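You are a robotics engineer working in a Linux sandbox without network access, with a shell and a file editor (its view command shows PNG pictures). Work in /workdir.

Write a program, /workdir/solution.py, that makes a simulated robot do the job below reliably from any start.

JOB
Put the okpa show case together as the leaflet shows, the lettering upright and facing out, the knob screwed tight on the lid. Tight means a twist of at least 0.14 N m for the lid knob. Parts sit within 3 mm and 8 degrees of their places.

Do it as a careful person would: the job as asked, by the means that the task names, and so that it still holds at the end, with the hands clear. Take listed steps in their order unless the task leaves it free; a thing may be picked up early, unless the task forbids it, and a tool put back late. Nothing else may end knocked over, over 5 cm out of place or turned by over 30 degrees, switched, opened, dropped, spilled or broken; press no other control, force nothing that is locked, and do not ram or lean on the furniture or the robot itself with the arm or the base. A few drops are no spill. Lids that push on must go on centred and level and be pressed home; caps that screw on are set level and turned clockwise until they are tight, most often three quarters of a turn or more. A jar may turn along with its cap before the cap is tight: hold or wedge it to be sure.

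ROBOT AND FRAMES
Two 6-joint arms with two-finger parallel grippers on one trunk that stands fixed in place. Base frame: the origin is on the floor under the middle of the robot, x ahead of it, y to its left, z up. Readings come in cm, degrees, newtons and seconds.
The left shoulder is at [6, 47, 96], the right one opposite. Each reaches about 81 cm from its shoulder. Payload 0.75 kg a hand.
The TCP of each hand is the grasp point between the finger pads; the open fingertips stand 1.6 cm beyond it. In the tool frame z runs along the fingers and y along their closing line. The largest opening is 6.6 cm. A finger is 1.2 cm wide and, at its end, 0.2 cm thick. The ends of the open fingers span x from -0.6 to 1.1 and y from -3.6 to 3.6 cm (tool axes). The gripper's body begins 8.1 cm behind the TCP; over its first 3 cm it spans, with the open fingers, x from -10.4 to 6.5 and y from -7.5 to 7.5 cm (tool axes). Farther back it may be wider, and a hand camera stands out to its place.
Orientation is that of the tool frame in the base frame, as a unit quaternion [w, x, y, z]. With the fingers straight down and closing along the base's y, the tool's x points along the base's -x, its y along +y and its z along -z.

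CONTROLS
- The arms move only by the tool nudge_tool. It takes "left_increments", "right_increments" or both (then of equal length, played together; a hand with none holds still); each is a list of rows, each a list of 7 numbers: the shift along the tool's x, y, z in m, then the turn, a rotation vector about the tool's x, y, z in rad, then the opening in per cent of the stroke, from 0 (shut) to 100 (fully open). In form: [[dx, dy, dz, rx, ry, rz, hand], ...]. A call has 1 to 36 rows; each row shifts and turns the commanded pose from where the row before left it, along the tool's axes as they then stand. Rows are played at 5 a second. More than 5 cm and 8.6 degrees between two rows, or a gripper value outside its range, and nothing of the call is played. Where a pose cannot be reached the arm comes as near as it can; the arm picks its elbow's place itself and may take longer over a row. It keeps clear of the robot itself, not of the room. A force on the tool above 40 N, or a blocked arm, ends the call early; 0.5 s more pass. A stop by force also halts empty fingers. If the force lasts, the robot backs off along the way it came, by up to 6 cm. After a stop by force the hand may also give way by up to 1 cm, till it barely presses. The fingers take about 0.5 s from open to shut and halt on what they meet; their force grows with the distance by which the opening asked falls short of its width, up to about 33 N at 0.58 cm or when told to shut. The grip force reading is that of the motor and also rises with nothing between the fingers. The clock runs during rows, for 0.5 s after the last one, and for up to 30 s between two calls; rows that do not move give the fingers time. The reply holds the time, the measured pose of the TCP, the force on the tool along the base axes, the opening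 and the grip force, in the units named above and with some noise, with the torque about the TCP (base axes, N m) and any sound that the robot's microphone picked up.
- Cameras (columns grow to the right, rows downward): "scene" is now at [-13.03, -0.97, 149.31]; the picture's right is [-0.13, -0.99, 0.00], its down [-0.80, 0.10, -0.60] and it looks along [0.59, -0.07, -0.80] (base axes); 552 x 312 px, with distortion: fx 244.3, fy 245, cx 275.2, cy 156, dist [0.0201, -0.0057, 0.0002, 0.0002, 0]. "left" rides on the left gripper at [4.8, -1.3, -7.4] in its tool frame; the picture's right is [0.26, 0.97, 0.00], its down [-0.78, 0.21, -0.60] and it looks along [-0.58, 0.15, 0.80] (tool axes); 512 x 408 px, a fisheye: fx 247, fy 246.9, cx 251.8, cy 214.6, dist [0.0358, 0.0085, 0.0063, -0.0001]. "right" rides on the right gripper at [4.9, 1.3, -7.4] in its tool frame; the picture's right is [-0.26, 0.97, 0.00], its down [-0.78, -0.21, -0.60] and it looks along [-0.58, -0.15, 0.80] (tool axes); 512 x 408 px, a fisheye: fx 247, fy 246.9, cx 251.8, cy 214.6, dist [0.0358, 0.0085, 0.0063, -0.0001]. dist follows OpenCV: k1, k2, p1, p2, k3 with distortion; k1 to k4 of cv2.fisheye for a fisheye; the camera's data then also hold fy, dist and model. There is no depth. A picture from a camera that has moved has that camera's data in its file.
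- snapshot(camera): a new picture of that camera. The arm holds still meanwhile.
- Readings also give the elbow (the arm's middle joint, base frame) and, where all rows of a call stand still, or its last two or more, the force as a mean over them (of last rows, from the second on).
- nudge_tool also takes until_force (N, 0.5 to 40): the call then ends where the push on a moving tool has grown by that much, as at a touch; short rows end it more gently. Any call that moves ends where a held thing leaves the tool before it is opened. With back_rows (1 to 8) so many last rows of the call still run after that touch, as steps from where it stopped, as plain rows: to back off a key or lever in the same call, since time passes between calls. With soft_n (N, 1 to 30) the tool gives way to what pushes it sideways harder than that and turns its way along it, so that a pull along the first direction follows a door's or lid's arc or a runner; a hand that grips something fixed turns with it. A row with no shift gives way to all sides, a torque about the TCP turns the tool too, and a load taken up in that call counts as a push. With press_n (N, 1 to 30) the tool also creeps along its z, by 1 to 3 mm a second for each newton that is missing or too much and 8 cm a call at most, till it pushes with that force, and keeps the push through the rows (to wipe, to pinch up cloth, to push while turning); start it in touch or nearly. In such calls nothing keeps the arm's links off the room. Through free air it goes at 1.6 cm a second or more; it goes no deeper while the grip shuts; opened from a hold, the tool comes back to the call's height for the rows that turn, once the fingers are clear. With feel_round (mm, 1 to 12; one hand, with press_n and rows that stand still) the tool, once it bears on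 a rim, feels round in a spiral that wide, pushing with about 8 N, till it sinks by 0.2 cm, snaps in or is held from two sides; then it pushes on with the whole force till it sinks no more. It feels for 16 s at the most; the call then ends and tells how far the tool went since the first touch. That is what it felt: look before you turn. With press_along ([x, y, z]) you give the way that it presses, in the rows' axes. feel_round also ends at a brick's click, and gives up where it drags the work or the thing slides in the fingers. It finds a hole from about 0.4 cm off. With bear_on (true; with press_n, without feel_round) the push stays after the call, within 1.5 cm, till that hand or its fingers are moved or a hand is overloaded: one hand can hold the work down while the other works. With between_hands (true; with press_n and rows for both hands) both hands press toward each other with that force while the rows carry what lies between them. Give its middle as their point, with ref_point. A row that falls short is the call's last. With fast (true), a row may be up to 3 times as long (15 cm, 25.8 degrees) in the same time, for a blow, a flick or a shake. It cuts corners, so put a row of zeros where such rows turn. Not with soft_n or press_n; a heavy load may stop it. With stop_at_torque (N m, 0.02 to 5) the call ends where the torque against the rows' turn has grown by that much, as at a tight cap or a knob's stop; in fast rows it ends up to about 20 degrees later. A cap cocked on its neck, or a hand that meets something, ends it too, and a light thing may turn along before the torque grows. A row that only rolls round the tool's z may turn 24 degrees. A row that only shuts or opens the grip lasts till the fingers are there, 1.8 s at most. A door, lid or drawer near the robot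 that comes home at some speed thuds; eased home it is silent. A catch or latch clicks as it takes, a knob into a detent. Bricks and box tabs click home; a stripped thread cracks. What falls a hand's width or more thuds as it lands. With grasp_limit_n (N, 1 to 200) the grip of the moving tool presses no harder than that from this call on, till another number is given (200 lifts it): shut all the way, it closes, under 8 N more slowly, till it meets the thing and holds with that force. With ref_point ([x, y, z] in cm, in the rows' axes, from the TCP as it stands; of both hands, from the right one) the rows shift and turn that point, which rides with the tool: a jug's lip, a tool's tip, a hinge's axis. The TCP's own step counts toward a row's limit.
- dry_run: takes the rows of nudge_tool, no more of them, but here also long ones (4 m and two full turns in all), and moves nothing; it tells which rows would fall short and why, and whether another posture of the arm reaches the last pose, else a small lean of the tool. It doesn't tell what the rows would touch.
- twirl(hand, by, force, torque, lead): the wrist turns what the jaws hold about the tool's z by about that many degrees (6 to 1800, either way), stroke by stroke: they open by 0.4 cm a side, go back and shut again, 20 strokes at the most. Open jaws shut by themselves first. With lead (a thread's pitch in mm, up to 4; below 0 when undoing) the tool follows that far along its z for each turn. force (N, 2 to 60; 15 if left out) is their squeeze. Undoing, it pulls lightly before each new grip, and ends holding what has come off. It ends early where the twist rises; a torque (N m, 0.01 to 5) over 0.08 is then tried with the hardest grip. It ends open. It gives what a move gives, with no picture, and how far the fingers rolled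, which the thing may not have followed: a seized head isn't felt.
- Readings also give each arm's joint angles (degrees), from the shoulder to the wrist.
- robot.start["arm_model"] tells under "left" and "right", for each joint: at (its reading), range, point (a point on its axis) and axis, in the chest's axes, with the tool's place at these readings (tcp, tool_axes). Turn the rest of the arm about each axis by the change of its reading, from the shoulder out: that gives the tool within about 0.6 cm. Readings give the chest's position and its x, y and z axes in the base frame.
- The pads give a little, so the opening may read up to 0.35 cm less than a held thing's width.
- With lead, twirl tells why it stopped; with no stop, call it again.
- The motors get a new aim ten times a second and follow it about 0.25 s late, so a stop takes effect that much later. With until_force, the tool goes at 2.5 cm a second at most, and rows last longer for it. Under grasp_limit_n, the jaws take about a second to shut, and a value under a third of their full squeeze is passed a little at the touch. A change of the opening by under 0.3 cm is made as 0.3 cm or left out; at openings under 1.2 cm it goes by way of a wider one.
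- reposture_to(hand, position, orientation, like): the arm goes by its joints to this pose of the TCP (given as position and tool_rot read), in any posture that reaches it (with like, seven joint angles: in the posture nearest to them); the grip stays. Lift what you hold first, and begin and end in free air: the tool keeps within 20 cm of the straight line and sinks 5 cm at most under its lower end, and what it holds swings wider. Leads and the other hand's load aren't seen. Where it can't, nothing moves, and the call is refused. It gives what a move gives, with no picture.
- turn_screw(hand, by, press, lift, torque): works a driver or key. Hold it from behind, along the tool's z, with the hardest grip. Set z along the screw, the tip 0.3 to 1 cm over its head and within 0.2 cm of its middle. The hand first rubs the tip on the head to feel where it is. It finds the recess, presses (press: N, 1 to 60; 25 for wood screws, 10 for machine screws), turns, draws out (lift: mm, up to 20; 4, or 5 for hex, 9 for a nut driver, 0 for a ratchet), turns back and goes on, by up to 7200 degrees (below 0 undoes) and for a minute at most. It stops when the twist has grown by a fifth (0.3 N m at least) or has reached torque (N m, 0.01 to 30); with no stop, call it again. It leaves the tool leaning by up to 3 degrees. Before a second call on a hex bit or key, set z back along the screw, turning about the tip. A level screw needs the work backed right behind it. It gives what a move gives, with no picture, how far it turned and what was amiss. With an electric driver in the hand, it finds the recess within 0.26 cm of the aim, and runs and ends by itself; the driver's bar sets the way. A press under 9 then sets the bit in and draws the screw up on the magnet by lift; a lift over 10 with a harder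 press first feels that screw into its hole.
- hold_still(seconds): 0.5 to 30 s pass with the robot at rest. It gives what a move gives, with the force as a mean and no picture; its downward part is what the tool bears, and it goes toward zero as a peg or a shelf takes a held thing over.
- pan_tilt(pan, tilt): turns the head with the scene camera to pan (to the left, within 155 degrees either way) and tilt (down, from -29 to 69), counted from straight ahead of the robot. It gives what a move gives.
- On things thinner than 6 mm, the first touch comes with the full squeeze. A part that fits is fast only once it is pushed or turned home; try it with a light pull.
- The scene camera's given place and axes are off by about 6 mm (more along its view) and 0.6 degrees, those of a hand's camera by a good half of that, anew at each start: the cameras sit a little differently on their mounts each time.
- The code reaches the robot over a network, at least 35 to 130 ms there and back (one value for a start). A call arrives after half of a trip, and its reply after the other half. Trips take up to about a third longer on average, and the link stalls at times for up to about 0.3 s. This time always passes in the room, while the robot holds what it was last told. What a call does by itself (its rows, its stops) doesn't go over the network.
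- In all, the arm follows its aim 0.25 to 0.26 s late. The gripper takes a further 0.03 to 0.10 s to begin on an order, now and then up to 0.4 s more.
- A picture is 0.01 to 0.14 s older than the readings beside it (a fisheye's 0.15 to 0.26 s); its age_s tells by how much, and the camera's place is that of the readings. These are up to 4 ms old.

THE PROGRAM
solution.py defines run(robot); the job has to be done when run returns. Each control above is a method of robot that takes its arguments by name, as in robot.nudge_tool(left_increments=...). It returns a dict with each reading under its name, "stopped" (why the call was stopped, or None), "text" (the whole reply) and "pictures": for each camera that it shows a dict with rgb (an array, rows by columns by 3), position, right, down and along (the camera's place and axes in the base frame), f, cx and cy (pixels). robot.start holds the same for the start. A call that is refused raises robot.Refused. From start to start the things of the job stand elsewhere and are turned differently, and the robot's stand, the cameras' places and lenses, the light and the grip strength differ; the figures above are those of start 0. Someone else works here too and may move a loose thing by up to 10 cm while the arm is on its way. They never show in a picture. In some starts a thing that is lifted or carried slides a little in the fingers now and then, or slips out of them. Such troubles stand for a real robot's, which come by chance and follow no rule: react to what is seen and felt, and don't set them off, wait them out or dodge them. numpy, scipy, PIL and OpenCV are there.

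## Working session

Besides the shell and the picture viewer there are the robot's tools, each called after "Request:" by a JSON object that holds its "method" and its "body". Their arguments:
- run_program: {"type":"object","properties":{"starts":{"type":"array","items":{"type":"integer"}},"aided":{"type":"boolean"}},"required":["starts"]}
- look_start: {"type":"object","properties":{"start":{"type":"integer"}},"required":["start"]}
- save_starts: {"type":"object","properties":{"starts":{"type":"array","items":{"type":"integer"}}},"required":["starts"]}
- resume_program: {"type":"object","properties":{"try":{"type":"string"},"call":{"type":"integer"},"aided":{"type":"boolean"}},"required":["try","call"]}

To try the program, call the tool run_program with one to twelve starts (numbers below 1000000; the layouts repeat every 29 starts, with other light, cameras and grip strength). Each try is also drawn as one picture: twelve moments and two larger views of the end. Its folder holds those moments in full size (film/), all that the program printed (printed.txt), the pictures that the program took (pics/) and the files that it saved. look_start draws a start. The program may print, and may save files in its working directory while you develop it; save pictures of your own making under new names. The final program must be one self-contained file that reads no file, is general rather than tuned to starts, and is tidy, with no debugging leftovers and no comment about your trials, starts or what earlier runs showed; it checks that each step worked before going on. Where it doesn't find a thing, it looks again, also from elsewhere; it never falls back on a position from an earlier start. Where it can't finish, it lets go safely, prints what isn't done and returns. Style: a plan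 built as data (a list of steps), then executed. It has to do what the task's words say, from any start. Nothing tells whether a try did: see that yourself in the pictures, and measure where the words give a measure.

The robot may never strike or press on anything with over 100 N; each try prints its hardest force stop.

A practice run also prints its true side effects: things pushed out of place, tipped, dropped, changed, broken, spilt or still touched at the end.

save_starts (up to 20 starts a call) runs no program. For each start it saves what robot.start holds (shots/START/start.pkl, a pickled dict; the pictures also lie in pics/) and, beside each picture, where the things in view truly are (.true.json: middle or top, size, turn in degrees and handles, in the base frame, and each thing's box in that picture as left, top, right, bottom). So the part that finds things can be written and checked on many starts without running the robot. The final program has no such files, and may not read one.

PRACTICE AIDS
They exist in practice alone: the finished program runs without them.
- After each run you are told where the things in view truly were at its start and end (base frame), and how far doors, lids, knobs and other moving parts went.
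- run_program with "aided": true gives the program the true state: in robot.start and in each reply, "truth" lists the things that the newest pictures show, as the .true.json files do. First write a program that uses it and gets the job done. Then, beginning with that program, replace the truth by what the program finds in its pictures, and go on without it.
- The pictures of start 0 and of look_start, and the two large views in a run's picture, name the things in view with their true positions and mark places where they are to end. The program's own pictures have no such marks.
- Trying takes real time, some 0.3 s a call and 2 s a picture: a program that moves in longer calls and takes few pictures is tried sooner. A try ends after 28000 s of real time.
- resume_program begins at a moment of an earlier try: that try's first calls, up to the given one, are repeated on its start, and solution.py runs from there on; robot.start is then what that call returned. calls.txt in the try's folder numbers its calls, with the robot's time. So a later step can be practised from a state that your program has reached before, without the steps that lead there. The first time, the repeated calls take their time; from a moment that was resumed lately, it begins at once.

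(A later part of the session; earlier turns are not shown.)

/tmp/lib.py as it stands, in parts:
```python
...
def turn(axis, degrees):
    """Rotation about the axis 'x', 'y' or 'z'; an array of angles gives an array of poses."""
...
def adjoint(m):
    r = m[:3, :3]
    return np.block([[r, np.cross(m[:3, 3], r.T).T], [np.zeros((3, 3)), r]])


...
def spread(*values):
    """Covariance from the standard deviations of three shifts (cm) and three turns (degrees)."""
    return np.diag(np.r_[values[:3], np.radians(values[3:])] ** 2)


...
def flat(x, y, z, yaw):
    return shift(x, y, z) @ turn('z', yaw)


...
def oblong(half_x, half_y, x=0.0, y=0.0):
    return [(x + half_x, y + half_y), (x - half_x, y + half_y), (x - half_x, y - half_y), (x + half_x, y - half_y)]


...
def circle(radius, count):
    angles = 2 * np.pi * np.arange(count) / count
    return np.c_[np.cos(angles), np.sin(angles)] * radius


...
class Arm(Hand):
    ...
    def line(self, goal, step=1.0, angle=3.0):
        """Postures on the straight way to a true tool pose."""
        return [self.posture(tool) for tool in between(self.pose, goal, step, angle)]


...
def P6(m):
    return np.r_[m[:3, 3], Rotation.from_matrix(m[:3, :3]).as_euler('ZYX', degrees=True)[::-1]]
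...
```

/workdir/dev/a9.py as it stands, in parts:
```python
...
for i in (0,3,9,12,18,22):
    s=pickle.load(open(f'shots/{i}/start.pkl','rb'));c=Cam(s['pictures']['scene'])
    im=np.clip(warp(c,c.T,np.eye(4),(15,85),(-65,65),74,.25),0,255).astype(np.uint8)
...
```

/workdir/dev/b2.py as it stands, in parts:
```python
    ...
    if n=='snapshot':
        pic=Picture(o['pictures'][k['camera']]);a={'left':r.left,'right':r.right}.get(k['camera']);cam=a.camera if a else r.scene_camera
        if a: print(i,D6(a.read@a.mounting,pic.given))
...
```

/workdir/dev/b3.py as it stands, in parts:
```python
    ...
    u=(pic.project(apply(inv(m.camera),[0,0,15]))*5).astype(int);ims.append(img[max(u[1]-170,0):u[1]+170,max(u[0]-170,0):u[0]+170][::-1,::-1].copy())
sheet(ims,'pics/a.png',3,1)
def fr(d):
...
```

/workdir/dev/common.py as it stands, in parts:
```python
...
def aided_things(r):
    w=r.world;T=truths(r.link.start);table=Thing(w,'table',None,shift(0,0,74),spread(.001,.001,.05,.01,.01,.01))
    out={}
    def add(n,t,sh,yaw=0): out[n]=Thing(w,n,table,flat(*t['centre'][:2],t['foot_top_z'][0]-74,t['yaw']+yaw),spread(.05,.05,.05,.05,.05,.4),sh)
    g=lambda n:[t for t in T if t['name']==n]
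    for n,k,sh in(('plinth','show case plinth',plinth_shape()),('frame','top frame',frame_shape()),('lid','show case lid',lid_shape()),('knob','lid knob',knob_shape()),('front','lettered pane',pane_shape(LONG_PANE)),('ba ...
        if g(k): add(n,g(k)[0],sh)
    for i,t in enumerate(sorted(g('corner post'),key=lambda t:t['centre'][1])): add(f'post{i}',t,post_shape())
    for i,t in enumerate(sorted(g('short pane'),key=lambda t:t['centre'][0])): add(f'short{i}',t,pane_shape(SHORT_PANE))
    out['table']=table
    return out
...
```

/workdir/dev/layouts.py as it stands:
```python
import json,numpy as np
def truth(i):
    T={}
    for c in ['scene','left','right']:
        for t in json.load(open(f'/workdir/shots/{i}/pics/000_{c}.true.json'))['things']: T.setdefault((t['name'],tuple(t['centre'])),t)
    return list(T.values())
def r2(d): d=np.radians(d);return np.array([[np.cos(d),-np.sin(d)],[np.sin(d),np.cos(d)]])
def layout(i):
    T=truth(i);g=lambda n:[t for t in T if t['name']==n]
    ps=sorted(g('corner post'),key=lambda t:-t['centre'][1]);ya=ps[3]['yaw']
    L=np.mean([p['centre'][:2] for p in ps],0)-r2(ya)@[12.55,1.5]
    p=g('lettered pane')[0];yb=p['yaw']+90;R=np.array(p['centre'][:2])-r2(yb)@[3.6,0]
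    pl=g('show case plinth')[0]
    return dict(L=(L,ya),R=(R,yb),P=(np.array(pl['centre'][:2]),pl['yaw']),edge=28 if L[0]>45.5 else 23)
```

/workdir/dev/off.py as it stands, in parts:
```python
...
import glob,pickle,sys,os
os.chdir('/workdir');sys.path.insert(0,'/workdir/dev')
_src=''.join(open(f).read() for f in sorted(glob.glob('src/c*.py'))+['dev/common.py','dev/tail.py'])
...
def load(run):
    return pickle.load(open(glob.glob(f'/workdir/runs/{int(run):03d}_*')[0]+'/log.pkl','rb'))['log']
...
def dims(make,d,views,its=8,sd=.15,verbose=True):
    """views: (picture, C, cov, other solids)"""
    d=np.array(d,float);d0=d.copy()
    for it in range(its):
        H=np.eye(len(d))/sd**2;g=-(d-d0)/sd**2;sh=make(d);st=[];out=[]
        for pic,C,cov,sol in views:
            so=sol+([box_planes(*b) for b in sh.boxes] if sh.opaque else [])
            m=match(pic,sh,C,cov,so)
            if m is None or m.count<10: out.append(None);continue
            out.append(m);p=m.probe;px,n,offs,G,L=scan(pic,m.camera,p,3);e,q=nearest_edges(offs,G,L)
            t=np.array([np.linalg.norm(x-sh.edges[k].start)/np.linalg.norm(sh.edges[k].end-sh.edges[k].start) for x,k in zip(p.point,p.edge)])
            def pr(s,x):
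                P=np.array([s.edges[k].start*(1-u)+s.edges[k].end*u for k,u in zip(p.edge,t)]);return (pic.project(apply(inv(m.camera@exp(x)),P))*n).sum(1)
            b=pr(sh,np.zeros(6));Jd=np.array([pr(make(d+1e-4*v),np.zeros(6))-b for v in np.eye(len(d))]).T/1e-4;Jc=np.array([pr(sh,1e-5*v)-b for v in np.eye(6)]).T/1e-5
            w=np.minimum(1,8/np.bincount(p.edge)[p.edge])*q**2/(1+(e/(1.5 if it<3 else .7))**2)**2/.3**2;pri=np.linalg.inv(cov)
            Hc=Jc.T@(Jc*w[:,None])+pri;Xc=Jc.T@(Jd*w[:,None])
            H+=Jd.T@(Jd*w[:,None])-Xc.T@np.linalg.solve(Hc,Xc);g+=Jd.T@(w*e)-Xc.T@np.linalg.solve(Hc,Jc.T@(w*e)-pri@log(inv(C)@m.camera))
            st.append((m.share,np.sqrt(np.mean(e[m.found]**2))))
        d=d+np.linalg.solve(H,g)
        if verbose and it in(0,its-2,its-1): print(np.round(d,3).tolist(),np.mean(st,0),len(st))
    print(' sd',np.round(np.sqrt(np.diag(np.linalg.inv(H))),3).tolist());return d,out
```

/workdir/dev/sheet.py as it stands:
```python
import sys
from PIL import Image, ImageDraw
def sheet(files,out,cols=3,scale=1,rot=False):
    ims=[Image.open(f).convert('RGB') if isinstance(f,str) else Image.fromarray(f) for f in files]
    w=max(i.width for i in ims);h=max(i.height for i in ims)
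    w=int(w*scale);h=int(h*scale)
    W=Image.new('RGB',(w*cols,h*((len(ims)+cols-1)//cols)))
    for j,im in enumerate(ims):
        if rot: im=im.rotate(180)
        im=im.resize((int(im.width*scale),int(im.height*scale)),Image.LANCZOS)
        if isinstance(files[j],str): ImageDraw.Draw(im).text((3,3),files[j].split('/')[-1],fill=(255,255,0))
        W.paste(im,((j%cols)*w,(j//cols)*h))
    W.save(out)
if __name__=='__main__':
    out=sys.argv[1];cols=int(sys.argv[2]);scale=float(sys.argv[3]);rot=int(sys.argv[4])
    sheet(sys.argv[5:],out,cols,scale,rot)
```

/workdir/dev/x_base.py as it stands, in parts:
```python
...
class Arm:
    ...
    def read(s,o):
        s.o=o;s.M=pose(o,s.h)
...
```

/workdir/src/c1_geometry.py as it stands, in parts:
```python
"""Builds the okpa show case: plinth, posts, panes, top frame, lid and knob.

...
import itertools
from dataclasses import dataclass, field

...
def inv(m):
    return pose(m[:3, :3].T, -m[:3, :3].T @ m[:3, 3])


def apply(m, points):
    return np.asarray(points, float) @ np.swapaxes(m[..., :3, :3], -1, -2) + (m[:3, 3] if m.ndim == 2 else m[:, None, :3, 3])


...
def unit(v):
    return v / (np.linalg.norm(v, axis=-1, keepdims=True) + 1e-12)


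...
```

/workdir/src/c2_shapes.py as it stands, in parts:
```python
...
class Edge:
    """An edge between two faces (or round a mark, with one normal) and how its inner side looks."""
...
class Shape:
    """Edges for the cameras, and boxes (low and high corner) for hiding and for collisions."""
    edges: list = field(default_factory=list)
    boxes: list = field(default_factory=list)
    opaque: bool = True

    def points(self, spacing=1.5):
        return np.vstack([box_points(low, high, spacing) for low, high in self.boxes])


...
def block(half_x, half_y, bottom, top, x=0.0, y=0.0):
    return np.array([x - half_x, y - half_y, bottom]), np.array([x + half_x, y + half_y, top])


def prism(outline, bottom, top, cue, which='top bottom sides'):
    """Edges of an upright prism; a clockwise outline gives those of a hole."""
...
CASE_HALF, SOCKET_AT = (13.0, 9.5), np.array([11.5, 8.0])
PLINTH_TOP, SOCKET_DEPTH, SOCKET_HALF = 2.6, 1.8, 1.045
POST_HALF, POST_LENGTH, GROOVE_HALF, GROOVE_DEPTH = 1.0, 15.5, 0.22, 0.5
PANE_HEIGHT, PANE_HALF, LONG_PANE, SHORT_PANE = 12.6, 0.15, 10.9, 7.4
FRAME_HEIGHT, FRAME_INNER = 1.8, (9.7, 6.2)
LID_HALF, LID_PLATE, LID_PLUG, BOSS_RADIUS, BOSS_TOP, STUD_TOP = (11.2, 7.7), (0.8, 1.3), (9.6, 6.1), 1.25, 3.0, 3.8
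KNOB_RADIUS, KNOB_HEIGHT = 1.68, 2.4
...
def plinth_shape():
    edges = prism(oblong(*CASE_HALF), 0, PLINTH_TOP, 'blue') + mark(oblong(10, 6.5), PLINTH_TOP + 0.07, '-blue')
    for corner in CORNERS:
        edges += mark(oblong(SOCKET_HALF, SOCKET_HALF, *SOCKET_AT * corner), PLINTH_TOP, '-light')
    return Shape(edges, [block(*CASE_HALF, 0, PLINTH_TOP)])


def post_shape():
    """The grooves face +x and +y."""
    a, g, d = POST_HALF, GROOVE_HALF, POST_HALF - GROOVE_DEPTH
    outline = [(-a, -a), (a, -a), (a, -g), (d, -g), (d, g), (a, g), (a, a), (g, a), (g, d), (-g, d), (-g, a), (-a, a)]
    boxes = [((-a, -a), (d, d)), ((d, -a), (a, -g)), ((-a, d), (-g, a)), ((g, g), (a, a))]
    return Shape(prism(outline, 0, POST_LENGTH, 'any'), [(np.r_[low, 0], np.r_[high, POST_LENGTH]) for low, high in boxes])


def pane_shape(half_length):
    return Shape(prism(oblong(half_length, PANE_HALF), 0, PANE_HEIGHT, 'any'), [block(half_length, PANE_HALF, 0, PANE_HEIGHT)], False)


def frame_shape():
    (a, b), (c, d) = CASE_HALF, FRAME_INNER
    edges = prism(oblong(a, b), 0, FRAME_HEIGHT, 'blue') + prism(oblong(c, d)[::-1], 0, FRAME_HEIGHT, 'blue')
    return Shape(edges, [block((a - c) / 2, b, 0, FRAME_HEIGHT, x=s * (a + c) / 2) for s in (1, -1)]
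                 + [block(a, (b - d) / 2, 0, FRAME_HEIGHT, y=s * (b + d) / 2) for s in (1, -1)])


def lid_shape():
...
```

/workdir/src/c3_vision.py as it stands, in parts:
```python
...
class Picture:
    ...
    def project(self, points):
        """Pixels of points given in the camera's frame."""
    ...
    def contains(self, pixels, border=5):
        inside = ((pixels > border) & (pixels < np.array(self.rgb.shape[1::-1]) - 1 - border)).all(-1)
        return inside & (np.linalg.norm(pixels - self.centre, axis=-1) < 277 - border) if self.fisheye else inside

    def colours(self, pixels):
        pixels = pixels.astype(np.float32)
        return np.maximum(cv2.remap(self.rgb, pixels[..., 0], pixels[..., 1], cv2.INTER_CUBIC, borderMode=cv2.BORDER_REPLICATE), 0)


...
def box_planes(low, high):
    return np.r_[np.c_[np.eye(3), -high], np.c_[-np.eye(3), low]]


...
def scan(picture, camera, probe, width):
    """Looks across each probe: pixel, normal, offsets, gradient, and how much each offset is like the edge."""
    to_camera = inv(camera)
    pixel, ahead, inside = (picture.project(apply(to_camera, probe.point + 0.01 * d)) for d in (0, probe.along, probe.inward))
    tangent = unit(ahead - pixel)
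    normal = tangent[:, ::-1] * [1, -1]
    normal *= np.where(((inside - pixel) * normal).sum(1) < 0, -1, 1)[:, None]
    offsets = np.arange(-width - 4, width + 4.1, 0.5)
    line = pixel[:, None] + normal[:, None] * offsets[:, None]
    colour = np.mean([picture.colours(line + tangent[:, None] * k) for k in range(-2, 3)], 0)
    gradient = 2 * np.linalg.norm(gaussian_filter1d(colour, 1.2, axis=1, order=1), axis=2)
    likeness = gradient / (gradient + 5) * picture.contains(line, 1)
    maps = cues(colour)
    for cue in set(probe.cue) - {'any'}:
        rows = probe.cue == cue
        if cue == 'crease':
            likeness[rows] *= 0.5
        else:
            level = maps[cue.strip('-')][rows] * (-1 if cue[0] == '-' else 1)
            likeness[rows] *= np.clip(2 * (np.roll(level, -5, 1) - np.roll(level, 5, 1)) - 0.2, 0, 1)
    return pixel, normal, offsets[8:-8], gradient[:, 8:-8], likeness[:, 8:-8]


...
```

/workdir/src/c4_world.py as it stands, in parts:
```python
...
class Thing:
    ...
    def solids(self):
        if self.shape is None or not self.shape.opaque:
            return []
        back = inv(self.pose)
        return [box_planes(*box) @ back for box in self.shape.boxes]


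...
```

```bash
cd /workdir; python3 - <<'E'
s=open('src/c3_vision.py').read()
s=s.replace('''    gradient = 2 * np.linalg.norm(gaussian_filter1d(colour, 1.2, axis=1, order=1), axis=2)
    likeness = gradient / (gradient + 5) * picture.contains(line, 1)
''','''    contrast, gradient = (np.linalg.norm(gaussian_filter1d(c, 1.2, axis=1, order=1), axis=2) for c in (colour, colour ** 2))
    likeness = contrast / (contrast + 2.5) * picture.contains(line, 1)
''').replace("pixel, normal, offsets, gradient, and how much each offset is like the edge.","pixel, normal, offsets, gradient in linear light, and likeness to the edge.")
open('src/c3_vision.py','w').write(s)
s=open('src/c2_shapes.py').read()
s=s.replace("PLINTH_TOP, SOCKET_DEPTH, SOCKET_HALF = 2.6, 1.8, 1.045","PLINTH_TOP, SOCKET_DEPTH, SOCKET_HALF = 2.6, 1.8, 1.05")
s=s.replace("POST_HALF, POST_LENGTH, GROOVE_HALF, GROOVE_DEPTH = 1.0, 15.5, 0.22, 0.5","POST_HALF, POST_LENGTH, GROOVE_HALF, GROOVE_DEPTH, BEVEL = 1.0, 15.5, 0.2, 0.5, (0.15, 0.3)")
s=s.replace("1.8, (9.7, 6.2)","1.8, (10.0, 6.5)").replace("PLINTH_TOP + 0.07","PLINTH_TOP + 0.08")
s=s.replace("(11.2, 7.7), (0.8, 1.3), (9.6, 6.1), 1.25, 3.0, 3.8","(11.2, 7.7), (0.8, 1.3), (9.9, 6.4), 1.3, 2.7, 3.8")
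a=s.index("def post_shape");b=s.index("def pane_shape")
s=s[:a]+'''def post_shape():
    """The grooves face +x and +y; the ends are bevelled and the grooves flare there."""
    (inset, rise), a, g, d = BEVEL, POST_HALF, GROOVE_HALF, POST_HALF - GROOVE_DEPTH

    def outline(a, g):
        return [(-a, -a), (a, -a), (a, -g), (d, -g), (d, g), (a, g), (a, a), (g, a), (g, d), (-g, d), (-g, a), (-a, a)]

    edges = prism(outline(a, g), rise, POST_LENGTH - rise, 'any', 'sides')
    for end, up, which in ((0, -1, 'bottom'), (POST_LENGTH, 1, 'top')):
        level = end - up * rise
        for outer, inner in zip(prism(outline(a, g), level, level, 'any', which), prism(outline(a - inset, g + inset), end, end, 'any', which)):
            if outer.start @ outer.other > d + 0.1:
                bevel = unit(outer.other * rise + inner.normal * inset)
                edges += [Edge(inner.start, inner.end, inner.normal, bevel, 'any'), Edge(outer.start, outer.end, outer.other, bevel, 'any')]
    cores = [((-a, -a), (d, d)), ((d, -a), (a, -g)), ((-a, d), (-g, a)), ((g, g), (a, a))]
    return Shape(edges, [block(a, a, 0, POST_LENGTH)], [(np.r_[low, rise], np.r_[high, POST_LENGTH - rise]) for low, high in cores])


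'''+s[b:]
s=s.replace('''    """Edges for the cameras, and boxes (low and high corner) for hiding and for collisions."""
    edges: list = field(default_factory=list)
    boxes: list = field(default_factory=list)
    opaque: bool = True
''','''    """Edges for the cameras, boxes (low and high corner) for collisions, and boxes that block the view."""
    edges: list
    boxes: list
    screens: list | None = None

    def __post_init__(self):
        self.screens = self.boxes if self.screens is None else self.screens
''')
s=s.replace("[block(half_length, PANE_HALF, 0, PANE_HEIGHT)], False)","[block(half_length, PANE_HALF, 0, PANE_HEIGHT)], [])")
open('src/c2_shapes.py','w').write(s)
s=open('src/c4_world.py').read()
s=s.replace('''        if self.shape is None or not self.shape.opaque:
            return []
        back = inv(self.pose)
        return [box_planes(*box) @ back for box in self.shape.boxes]''','''        return [] if self.shape is None else [box_planes(*box) @ inv(self.pose) for box in self.shape.screens]''')
open('src/c4_world.py','w').write(s)
s=open('src/c1_geometry.py').read().replace("from dataclasses import dataclass, field","from dataclasses import dataclass")
open('src/c1_geometry.py','w').write(s)
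s=open('dev/off.py').read().replace("so=sol+([box_planes(*b) for b in sh.boxes] if sh.opaque else [])","so=sol+[box_planes(*b) for b in sh.screens]")
open('dev/off.py','w').write(s)
E
cat > dev/b5.py <<'E'
import sys;sys.path.insert(0,'/workdir/dev')
from off import *
from layouts import truth,layout
# top views of all layouts, for the leaflet and the table edge
ims=[]
for i in (0,2,4,5,7,9,11,12,18,20,21,26):
    s=pickle.load(open(f'shots/{i}/start.pkl','rb'));p=Picture(s['pictures']['scene'])
    Yg,Xg=np.meshgrid(np.arange(65,-65,-.3),np.arange(95,15,-.3))
    im=p.colours(p.project(apply(inv(p.given),np.stack([Xg,Yg,Xg*0+74.5],-1)))).clip(0,255).astype(np.uint8)
    cv2.putText(im,str(i),(3,14),0,.5,(255,255,0))
    for x in range(20,95,10): cv2.line(im,(0,int((95-x)/.3)),(8,int((95-x)/.3)),(255,255,0))
    ims.append(im)
sheet(ims,'pics/a.png',3,1)
for i in range(29):
    l=layout(i);T=truth(i);g=lambda n:[(t['centre'][:2],t['yaw']) for t in T if t['name']==n]
    print(i,l['L'],l['R'],l['edge'],'frame',g('top frame'),'lid',g('show case lid'),'knob',g('lid knob'))
E
python3 dev/b5.py | sed 's/array//g'
```

```text
0 (([48.26, 32.03]), -3.0) (([ 48.13, -30.34]), 7.0) 28 frame [([42.8, 32.4], -93.0)] lid [([40.4, -31.3], -83.0)] knob [([56.7, 19.9], -6.0)]
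1 (([41.87, 22.15]), -5.0) (([ 42.7 , -36.31]), -3.0) 23 frame [([36.4, 22.7], -95.0)] lid [([35.0, -35.9], -93.0)] knob [([36.4, 22.2], 85.0)]
2 (([44.48, 34.38]), 1.0) (([ 42.5, -25.5]), 0.0) 23 frame [([39.0, 34.1], -89.0)] lid [([34.7, -25.5], -90.0)] knob [([52.9, 31.9], -90.0)]
3 (([43.68, 19.71]), 5.0) (([ 42.61, -37.15]), -4.0) 23 frame [([38.3, 19.1], -85.0)] lid [([34.8, -36.5], -94.0)] knob [([50.8, 32.5], 2.0)]
4 (([45.93, 40.08]), -4.0) (([ 48.31, -26.45]), 4.0) 28 frame [([40.5, 40.4], -94.0)] lid [([41.0, -23.7], 86.0)] knob [([40.5, 39.9], 86.0)]
5 (([45.7, 30.3]), 0.0) (([ 47.9 , -30.07]), -2.0) 28 frame [([40.2, 30.2], -90.0)] lid [([38.5, -35.1], 98.0)] knob [([40.2, 29.7], 90.0)]
6 (([49.43, 28.48]), 1.0) (([ 47.5, -35.5]), 0.0) 28 frame [([44.0, 28.4], -89.0)] lid [([39.3, -42.5], -102.0)] knob [([44.0, 27.9], 91.0)]
7 (([47.98, 30.42]), 8.0) (([ 47.  , -31.16]), 1.0) 28 frame [([42.5, 29.7], -82.0)] lid [([40.5, -33.4], 96.0)] knob [([42.6, 29.2], 98.0)]
8 (([48.01, 26.64]), -2.0) (([ 47.1 , -36.11]), -3.0) 28 frame [([42.3, 30.1], -105.0)] lid [([39.3, -35.7], -93.0)] knob [([64.5, 12.6], -129.0)]
9 (([42.75, 39.5 ]), 0.0) (([ 43.2 , -20.63]), 2.0) 23 frame [([37.3, 39.6], -90.0)] lid [([35.4, -20.9], -88.0)] knob [([50.8, 49.3], 14.0)]
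10 (([43.71, 32.56]), 2.0) (([ 43.43, -29.54]), 7.0) 23 frame [([38.3, 32.4], -88.0)] lid [([35.7, -30.5], -83.0)] knob [([51.1, 40.1], -96.0)]
11 (([46.83, 35.21]), 5.0) (([ 47.3, -26.2]), 0.0) 28 frame [([41.4, 34.8], -85.0)] lid [([39.5, -26.2], -90.0)] knob [([41.4, 34.3], 95.0)]
12 (([42.63, 19.66]), 2.0) (([ 42.41, -44.25]), -4.0) 23 frame [([37.2, 19.6], -88.0)] lid [([34.6, -43.8], -94.0)] knob [([58.6, 6.6], 2.0)]
13 (([41.83, 35.5 ]), 0.0) (([ 43.12, -30.42]), -6.0) 23 frame [([36.4, 35.4], -90.0)] lid [([35.3, -29.7], -96.0)] knob [([36.4, 34.9], 90.0)]
14 (([47.8 , 34.92]), -1.0) (([ 47.62, -24.08]), 6.0) 28 frame [([42.3, 35.1], -91.0)] lid [([38.3, -27.2], 81.0)] knob [([55.1, 30.2], -90.0)]
15 (([43.03, 26.24]), -2.0) (([ 43.1 , -38.24]), -1.0) 23 frame [([37.6, 26.4], -92.0)] lid [([35.3, -38.1], -91.0)] knob [([55.4, 10.8], -89.0)]
16 (([43.16, 34.96]), 2.0) (([ 42.5, -25.5]), 0.0) 23 frame [([37.7, 34.7], -88.0)] lid [([34.7, -25.5], -90.0)] knob [([56.4, 22.0], 31.0)]
17 (([49.41, 38.14]), -2.0) (([ 47.42, -28.08]), 6.0) 28 frame [([44.0, 38.4], -92.0)] lid [([39.7, -28.9], -84.0)] knob [([60.6, 22.7], 147.0)]
18 (([47.83, 22.12]), -1.0) (([ 47.75, -38.17]), -10.0) 28 frame [([42.4, 22.1], -91.0)] lid [([38.9, -37.9], 77.0)] knob [([55.0, 11.7], 82.0)]
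19 (([48.61, 34.64]), -2.0) (([ 47.8 , -29.64]), -1.0) 28 frame [([43.2, 34.7], -92.0)] lid [([40.4, -26.9], 82.0)] knob [([55.2, 21.4], 178.0)]
20 (([46.3 , 31.45]), 3.0) (([ 47.2 , -30.03]), 2.0) 28 frame [([40.8, 31.2], -87.0)] lid [([38.5, -26.9], 101.0)] knob [([40.8, 30.7], 93.0)]
21 (([48.34, 27.63]), 4.0) (([ 47.5, -31.7]), 0.0) 28 frame [([42.9, 27.4], -86.0)] lid [([37.8, -36.1], 80.0)] knob [([42.9, 26.9], 94.0)]
22 (([49.13, 26.76]), 2.0) (([ 47.45, -41.53]), 10.0) 28 frame [([43.7, 26.7], -88.0)] lid [([41.3, -43.6], 98.0)] knob [([56.7, 27.2], -74.0)]
23 (([43.79, 25.13]), 4.0) (([ 43.2 , -33.89]), 3.0) 23 frame [([38.3, 24.7], -86.0)] lid [([37.9, -40.7], -87.0)] knob [([38.4, 24.2], 94.0)]
24 (([43.33, 31.54]), 5.0) (([ 42.63, -29.06]), -7.0) 23 frame [([37.9, 31.2], -85.0)] lid [([34.8, -28.1], -97.0)] knob [([52.2, 24.7], -2.0)]
25 (([44.66, 30.64]), -2.0) (([ 42.61, -33.41]), 5.0) 23 frame [([39.2, 30.9], -92.0)] lid [([34.8, -34.0], -85.0)] knob [([39.2, 30.4], 88.0)]
26 (([49.63, 40.32]), -1.0) (([ 48.24, -25.36]), 9.0) 28 frame [([44.2, 40.3], -91.0)] lid [([40.5, -26.6], -81.0)] knob [([44.2, 39.8], 89.0)]
27 (([46.85, 30.48]), 1.0) (([ 47.13, -32.94]), 7.0) 28 frame [([41.4, 30.4], -89.0)] lid [([39.4, -33.9], -83.0)] knob [([41.4, 29.9], 91.0)]
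28 (([43.58, 25.31]), 5.0) (([ 43.  , -36.54]), -1.0) 23 frame [([38.2, 24.9], -85.0)] lid [([33.9, -43.2], 86.0)] knob [([54.7, 12.8], -23.0)]
```

View /workdir/pics/a.png

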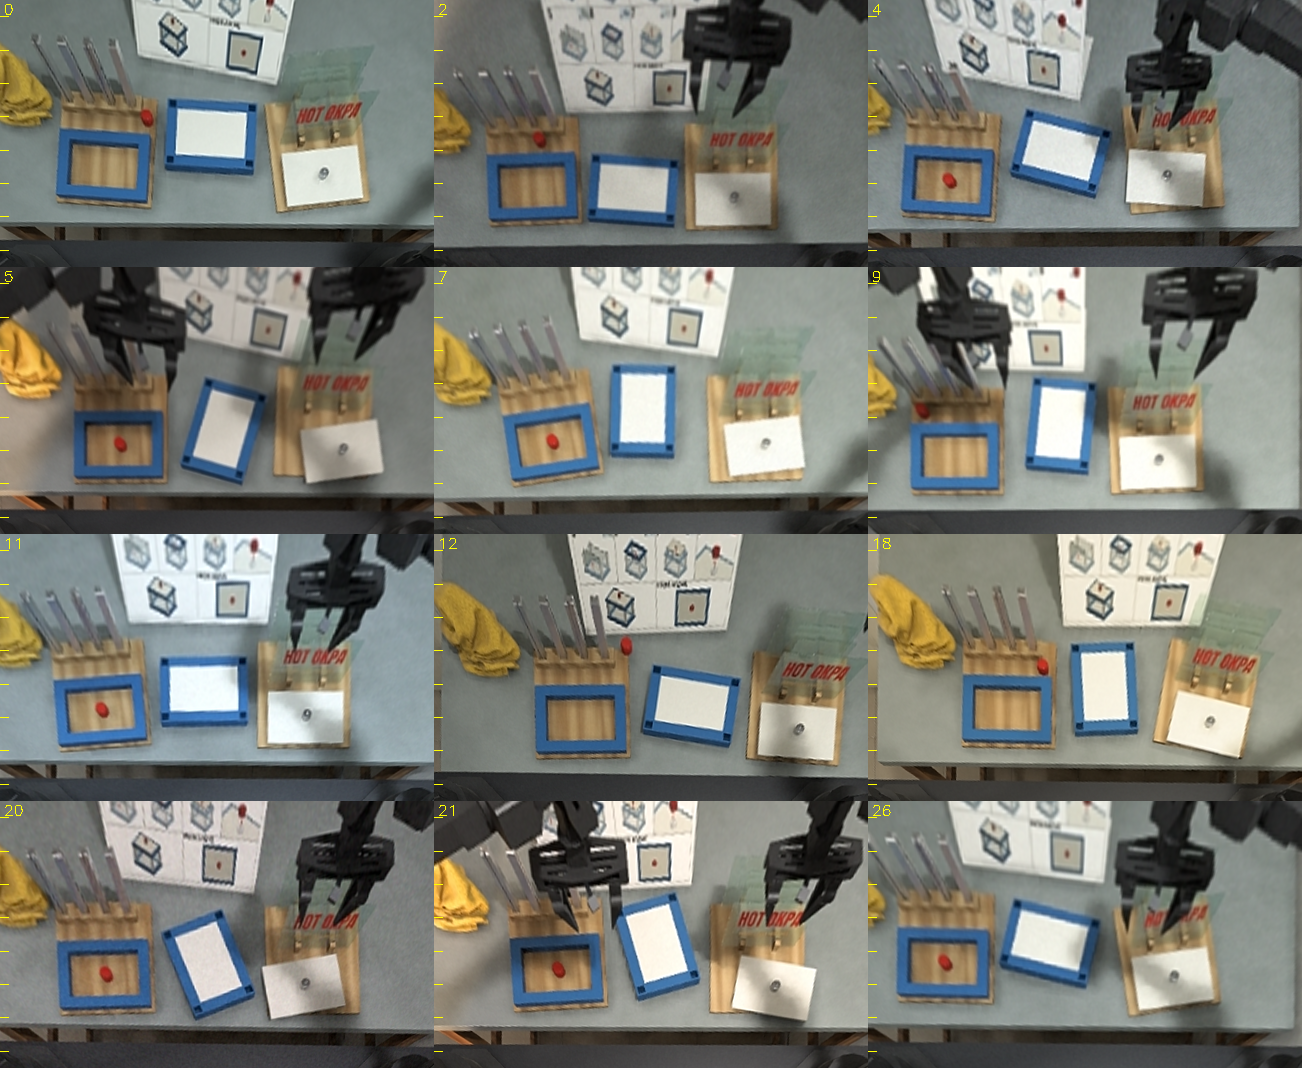

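```bash
cd /workdir; python3 dev/b2.py >/dev/null; cat > dev/b6.py <<'E'
import sys;sys.path.insert(0,'/workdir/dev')
from off import *
from scipy.optimize import least_squares
V=pickle.load(open('/tmp/V.pkl','rb'))
i,pic,C,cov,so=V['plinth'][0];P=flat(51.9,1.2,74,-93);cam=P@C
uv=np.array([(191,26),(291,26),(292,108),(197,101)])
def M(x): return flat(x[0],x[1],74.2,x[2])@turn('y',x[3])
def cs(x): return [(0,x[4],x[5]),(0,-x[4],x[5]),(0,-x[4],0),(0,x[4],0)]
x=least_squares(lambda x:(pic.project(apply(inv(cam)@M(x),cs(x)))-uv).ravel(),[70,0,0,20,20,30]).x;print(x)
def lf(d): return Shape([e for e in prism(oblong(.05,d[0],.05),0,d[1],'light')],[])
vs=[]
for i,pic,C,cov,so in V['plinth']:
    C2=inv(M(x))@P@C;b=adjoint(inv(C2));vs.append((pic,C2,cov+b@spread(.4,.4,.3,.2,1,1)@b.T,[pl@inv(P)@M(x) for pl in so]))
d,out=dims(lf,x[4:],vs,sd=1)
for (i,pic,C,cov,so),m in zip(V['plinth'],out):
    if m is not None and m.count>50: print(i,P6(P@C@inv(m.camera)),m.count)
def rk(d): return Shape(prism(oblong(d[0],d[1],12.55,1.5),.9,d[2],'any'),[block(d[0],d[1],0,d[2],12.55,1.5)])
def views(names,idx=None,extra=spread(.01,.01,.01,.02,.02,.02)):
    return [(pic,C,cov+extra,so) for b in names for i,pic,C,cov,so in V[b] if (i>1 if idx is None else i in idx)]
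ims=[]
for b,j,z,xr,yr in(('pb',9,2.7,(8,18),(-15,15)),('pb',11,2.7,(8,18),(-15,15)),('gb',17,2.9,(0,18),(-15,15)),('gb',18,2.9,(0,18),(-15,15)),('knob',10,2.4,(-5,5),(-15,15)),('knob',9,2.4,(-5,5),(-15,15))):
    i,pic,C,cov,so=V[b][j];k=.05 if b!='knob' else .02;s=k/.05
    Yg,Xg=np.meshgrid(np.arange(yr[1]*s,yr[0]*s,-k),np.arange(xr[1]*s,xr[0]*s,-k))
    im=pic.colours(pic.project(apply(inv(C),np.stack([Xg,Yg,Xg*0+z],-1)))).clip(0,255).astype(np.uint8)
    for g in range(-14,16,2): cv2.line(im,(int((yr[1]-g)/.05),0),(int((yr[1]-g)/.05),6 if g else 14),(255,255,0))
    for g in range(xr[0],xr[1],1): cv2.line(im,(0,int((xr[1]-g)/.05)),(6 if g%5 else 14,int((xr[1]-g)/.05)),(255,255,0))
    ims.append(im)
W=np.vstack([np.hstack(ims[:2]),np.hstack(ims[2:4]),np.hstack(ims[4:])]);cv2.imwrite('pics/a.png',W[...,::-1])
def kn(d): return Shape(prism(circle(d[0],10),0,d[1],'red'),[block(1.1,1.1,0,d[1])])
dims(kn,[1.68,2.4],views(['knob'],range(9,24),spread(.05,.05,.05,.2,.2,.2)))
E
python3 dev/b6.py
```

```text
[71.78  2.18 -8.56 38.14 21.02 31.66]
[21.0, 31.408] [0.41 0.58] 20
[20.921, 30.72] [0.43 0.54] 18
[20.914, 30.72] [0.42 0.57] 19
 sd [0.063, 0.111]
1 [71.8   2.16 74.41  0.06 37.54 -8.37] 52
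5 [72.08  2.39 74.23  0.2  38.74 -8.14] 59
7 [72.22  2.08 75.08  0.48 38.11 -8.16] 62
21 [72.    2.2  74.86  0.17 38.06 -8.43] 62
26 [71.9   2.17 74.96 -0.94 36.14 -9.93] 111
28 [72.05  2.12 74.21 -0.37 38.76 -9.06] 58
30 [71.88  2.5  74.57 -0.23 37.5  -8.85] 58
34 [71.78  2.52 74.47 -0.34 37.03 -8.94] 63
[1.684, 2.231] [0.59 0.44] 4
[1.688, 2.168] [0.58 0.33] 3
[1.687, 2.167] [0.58 0.34] 3
 sd [0.01, 0.036]
```

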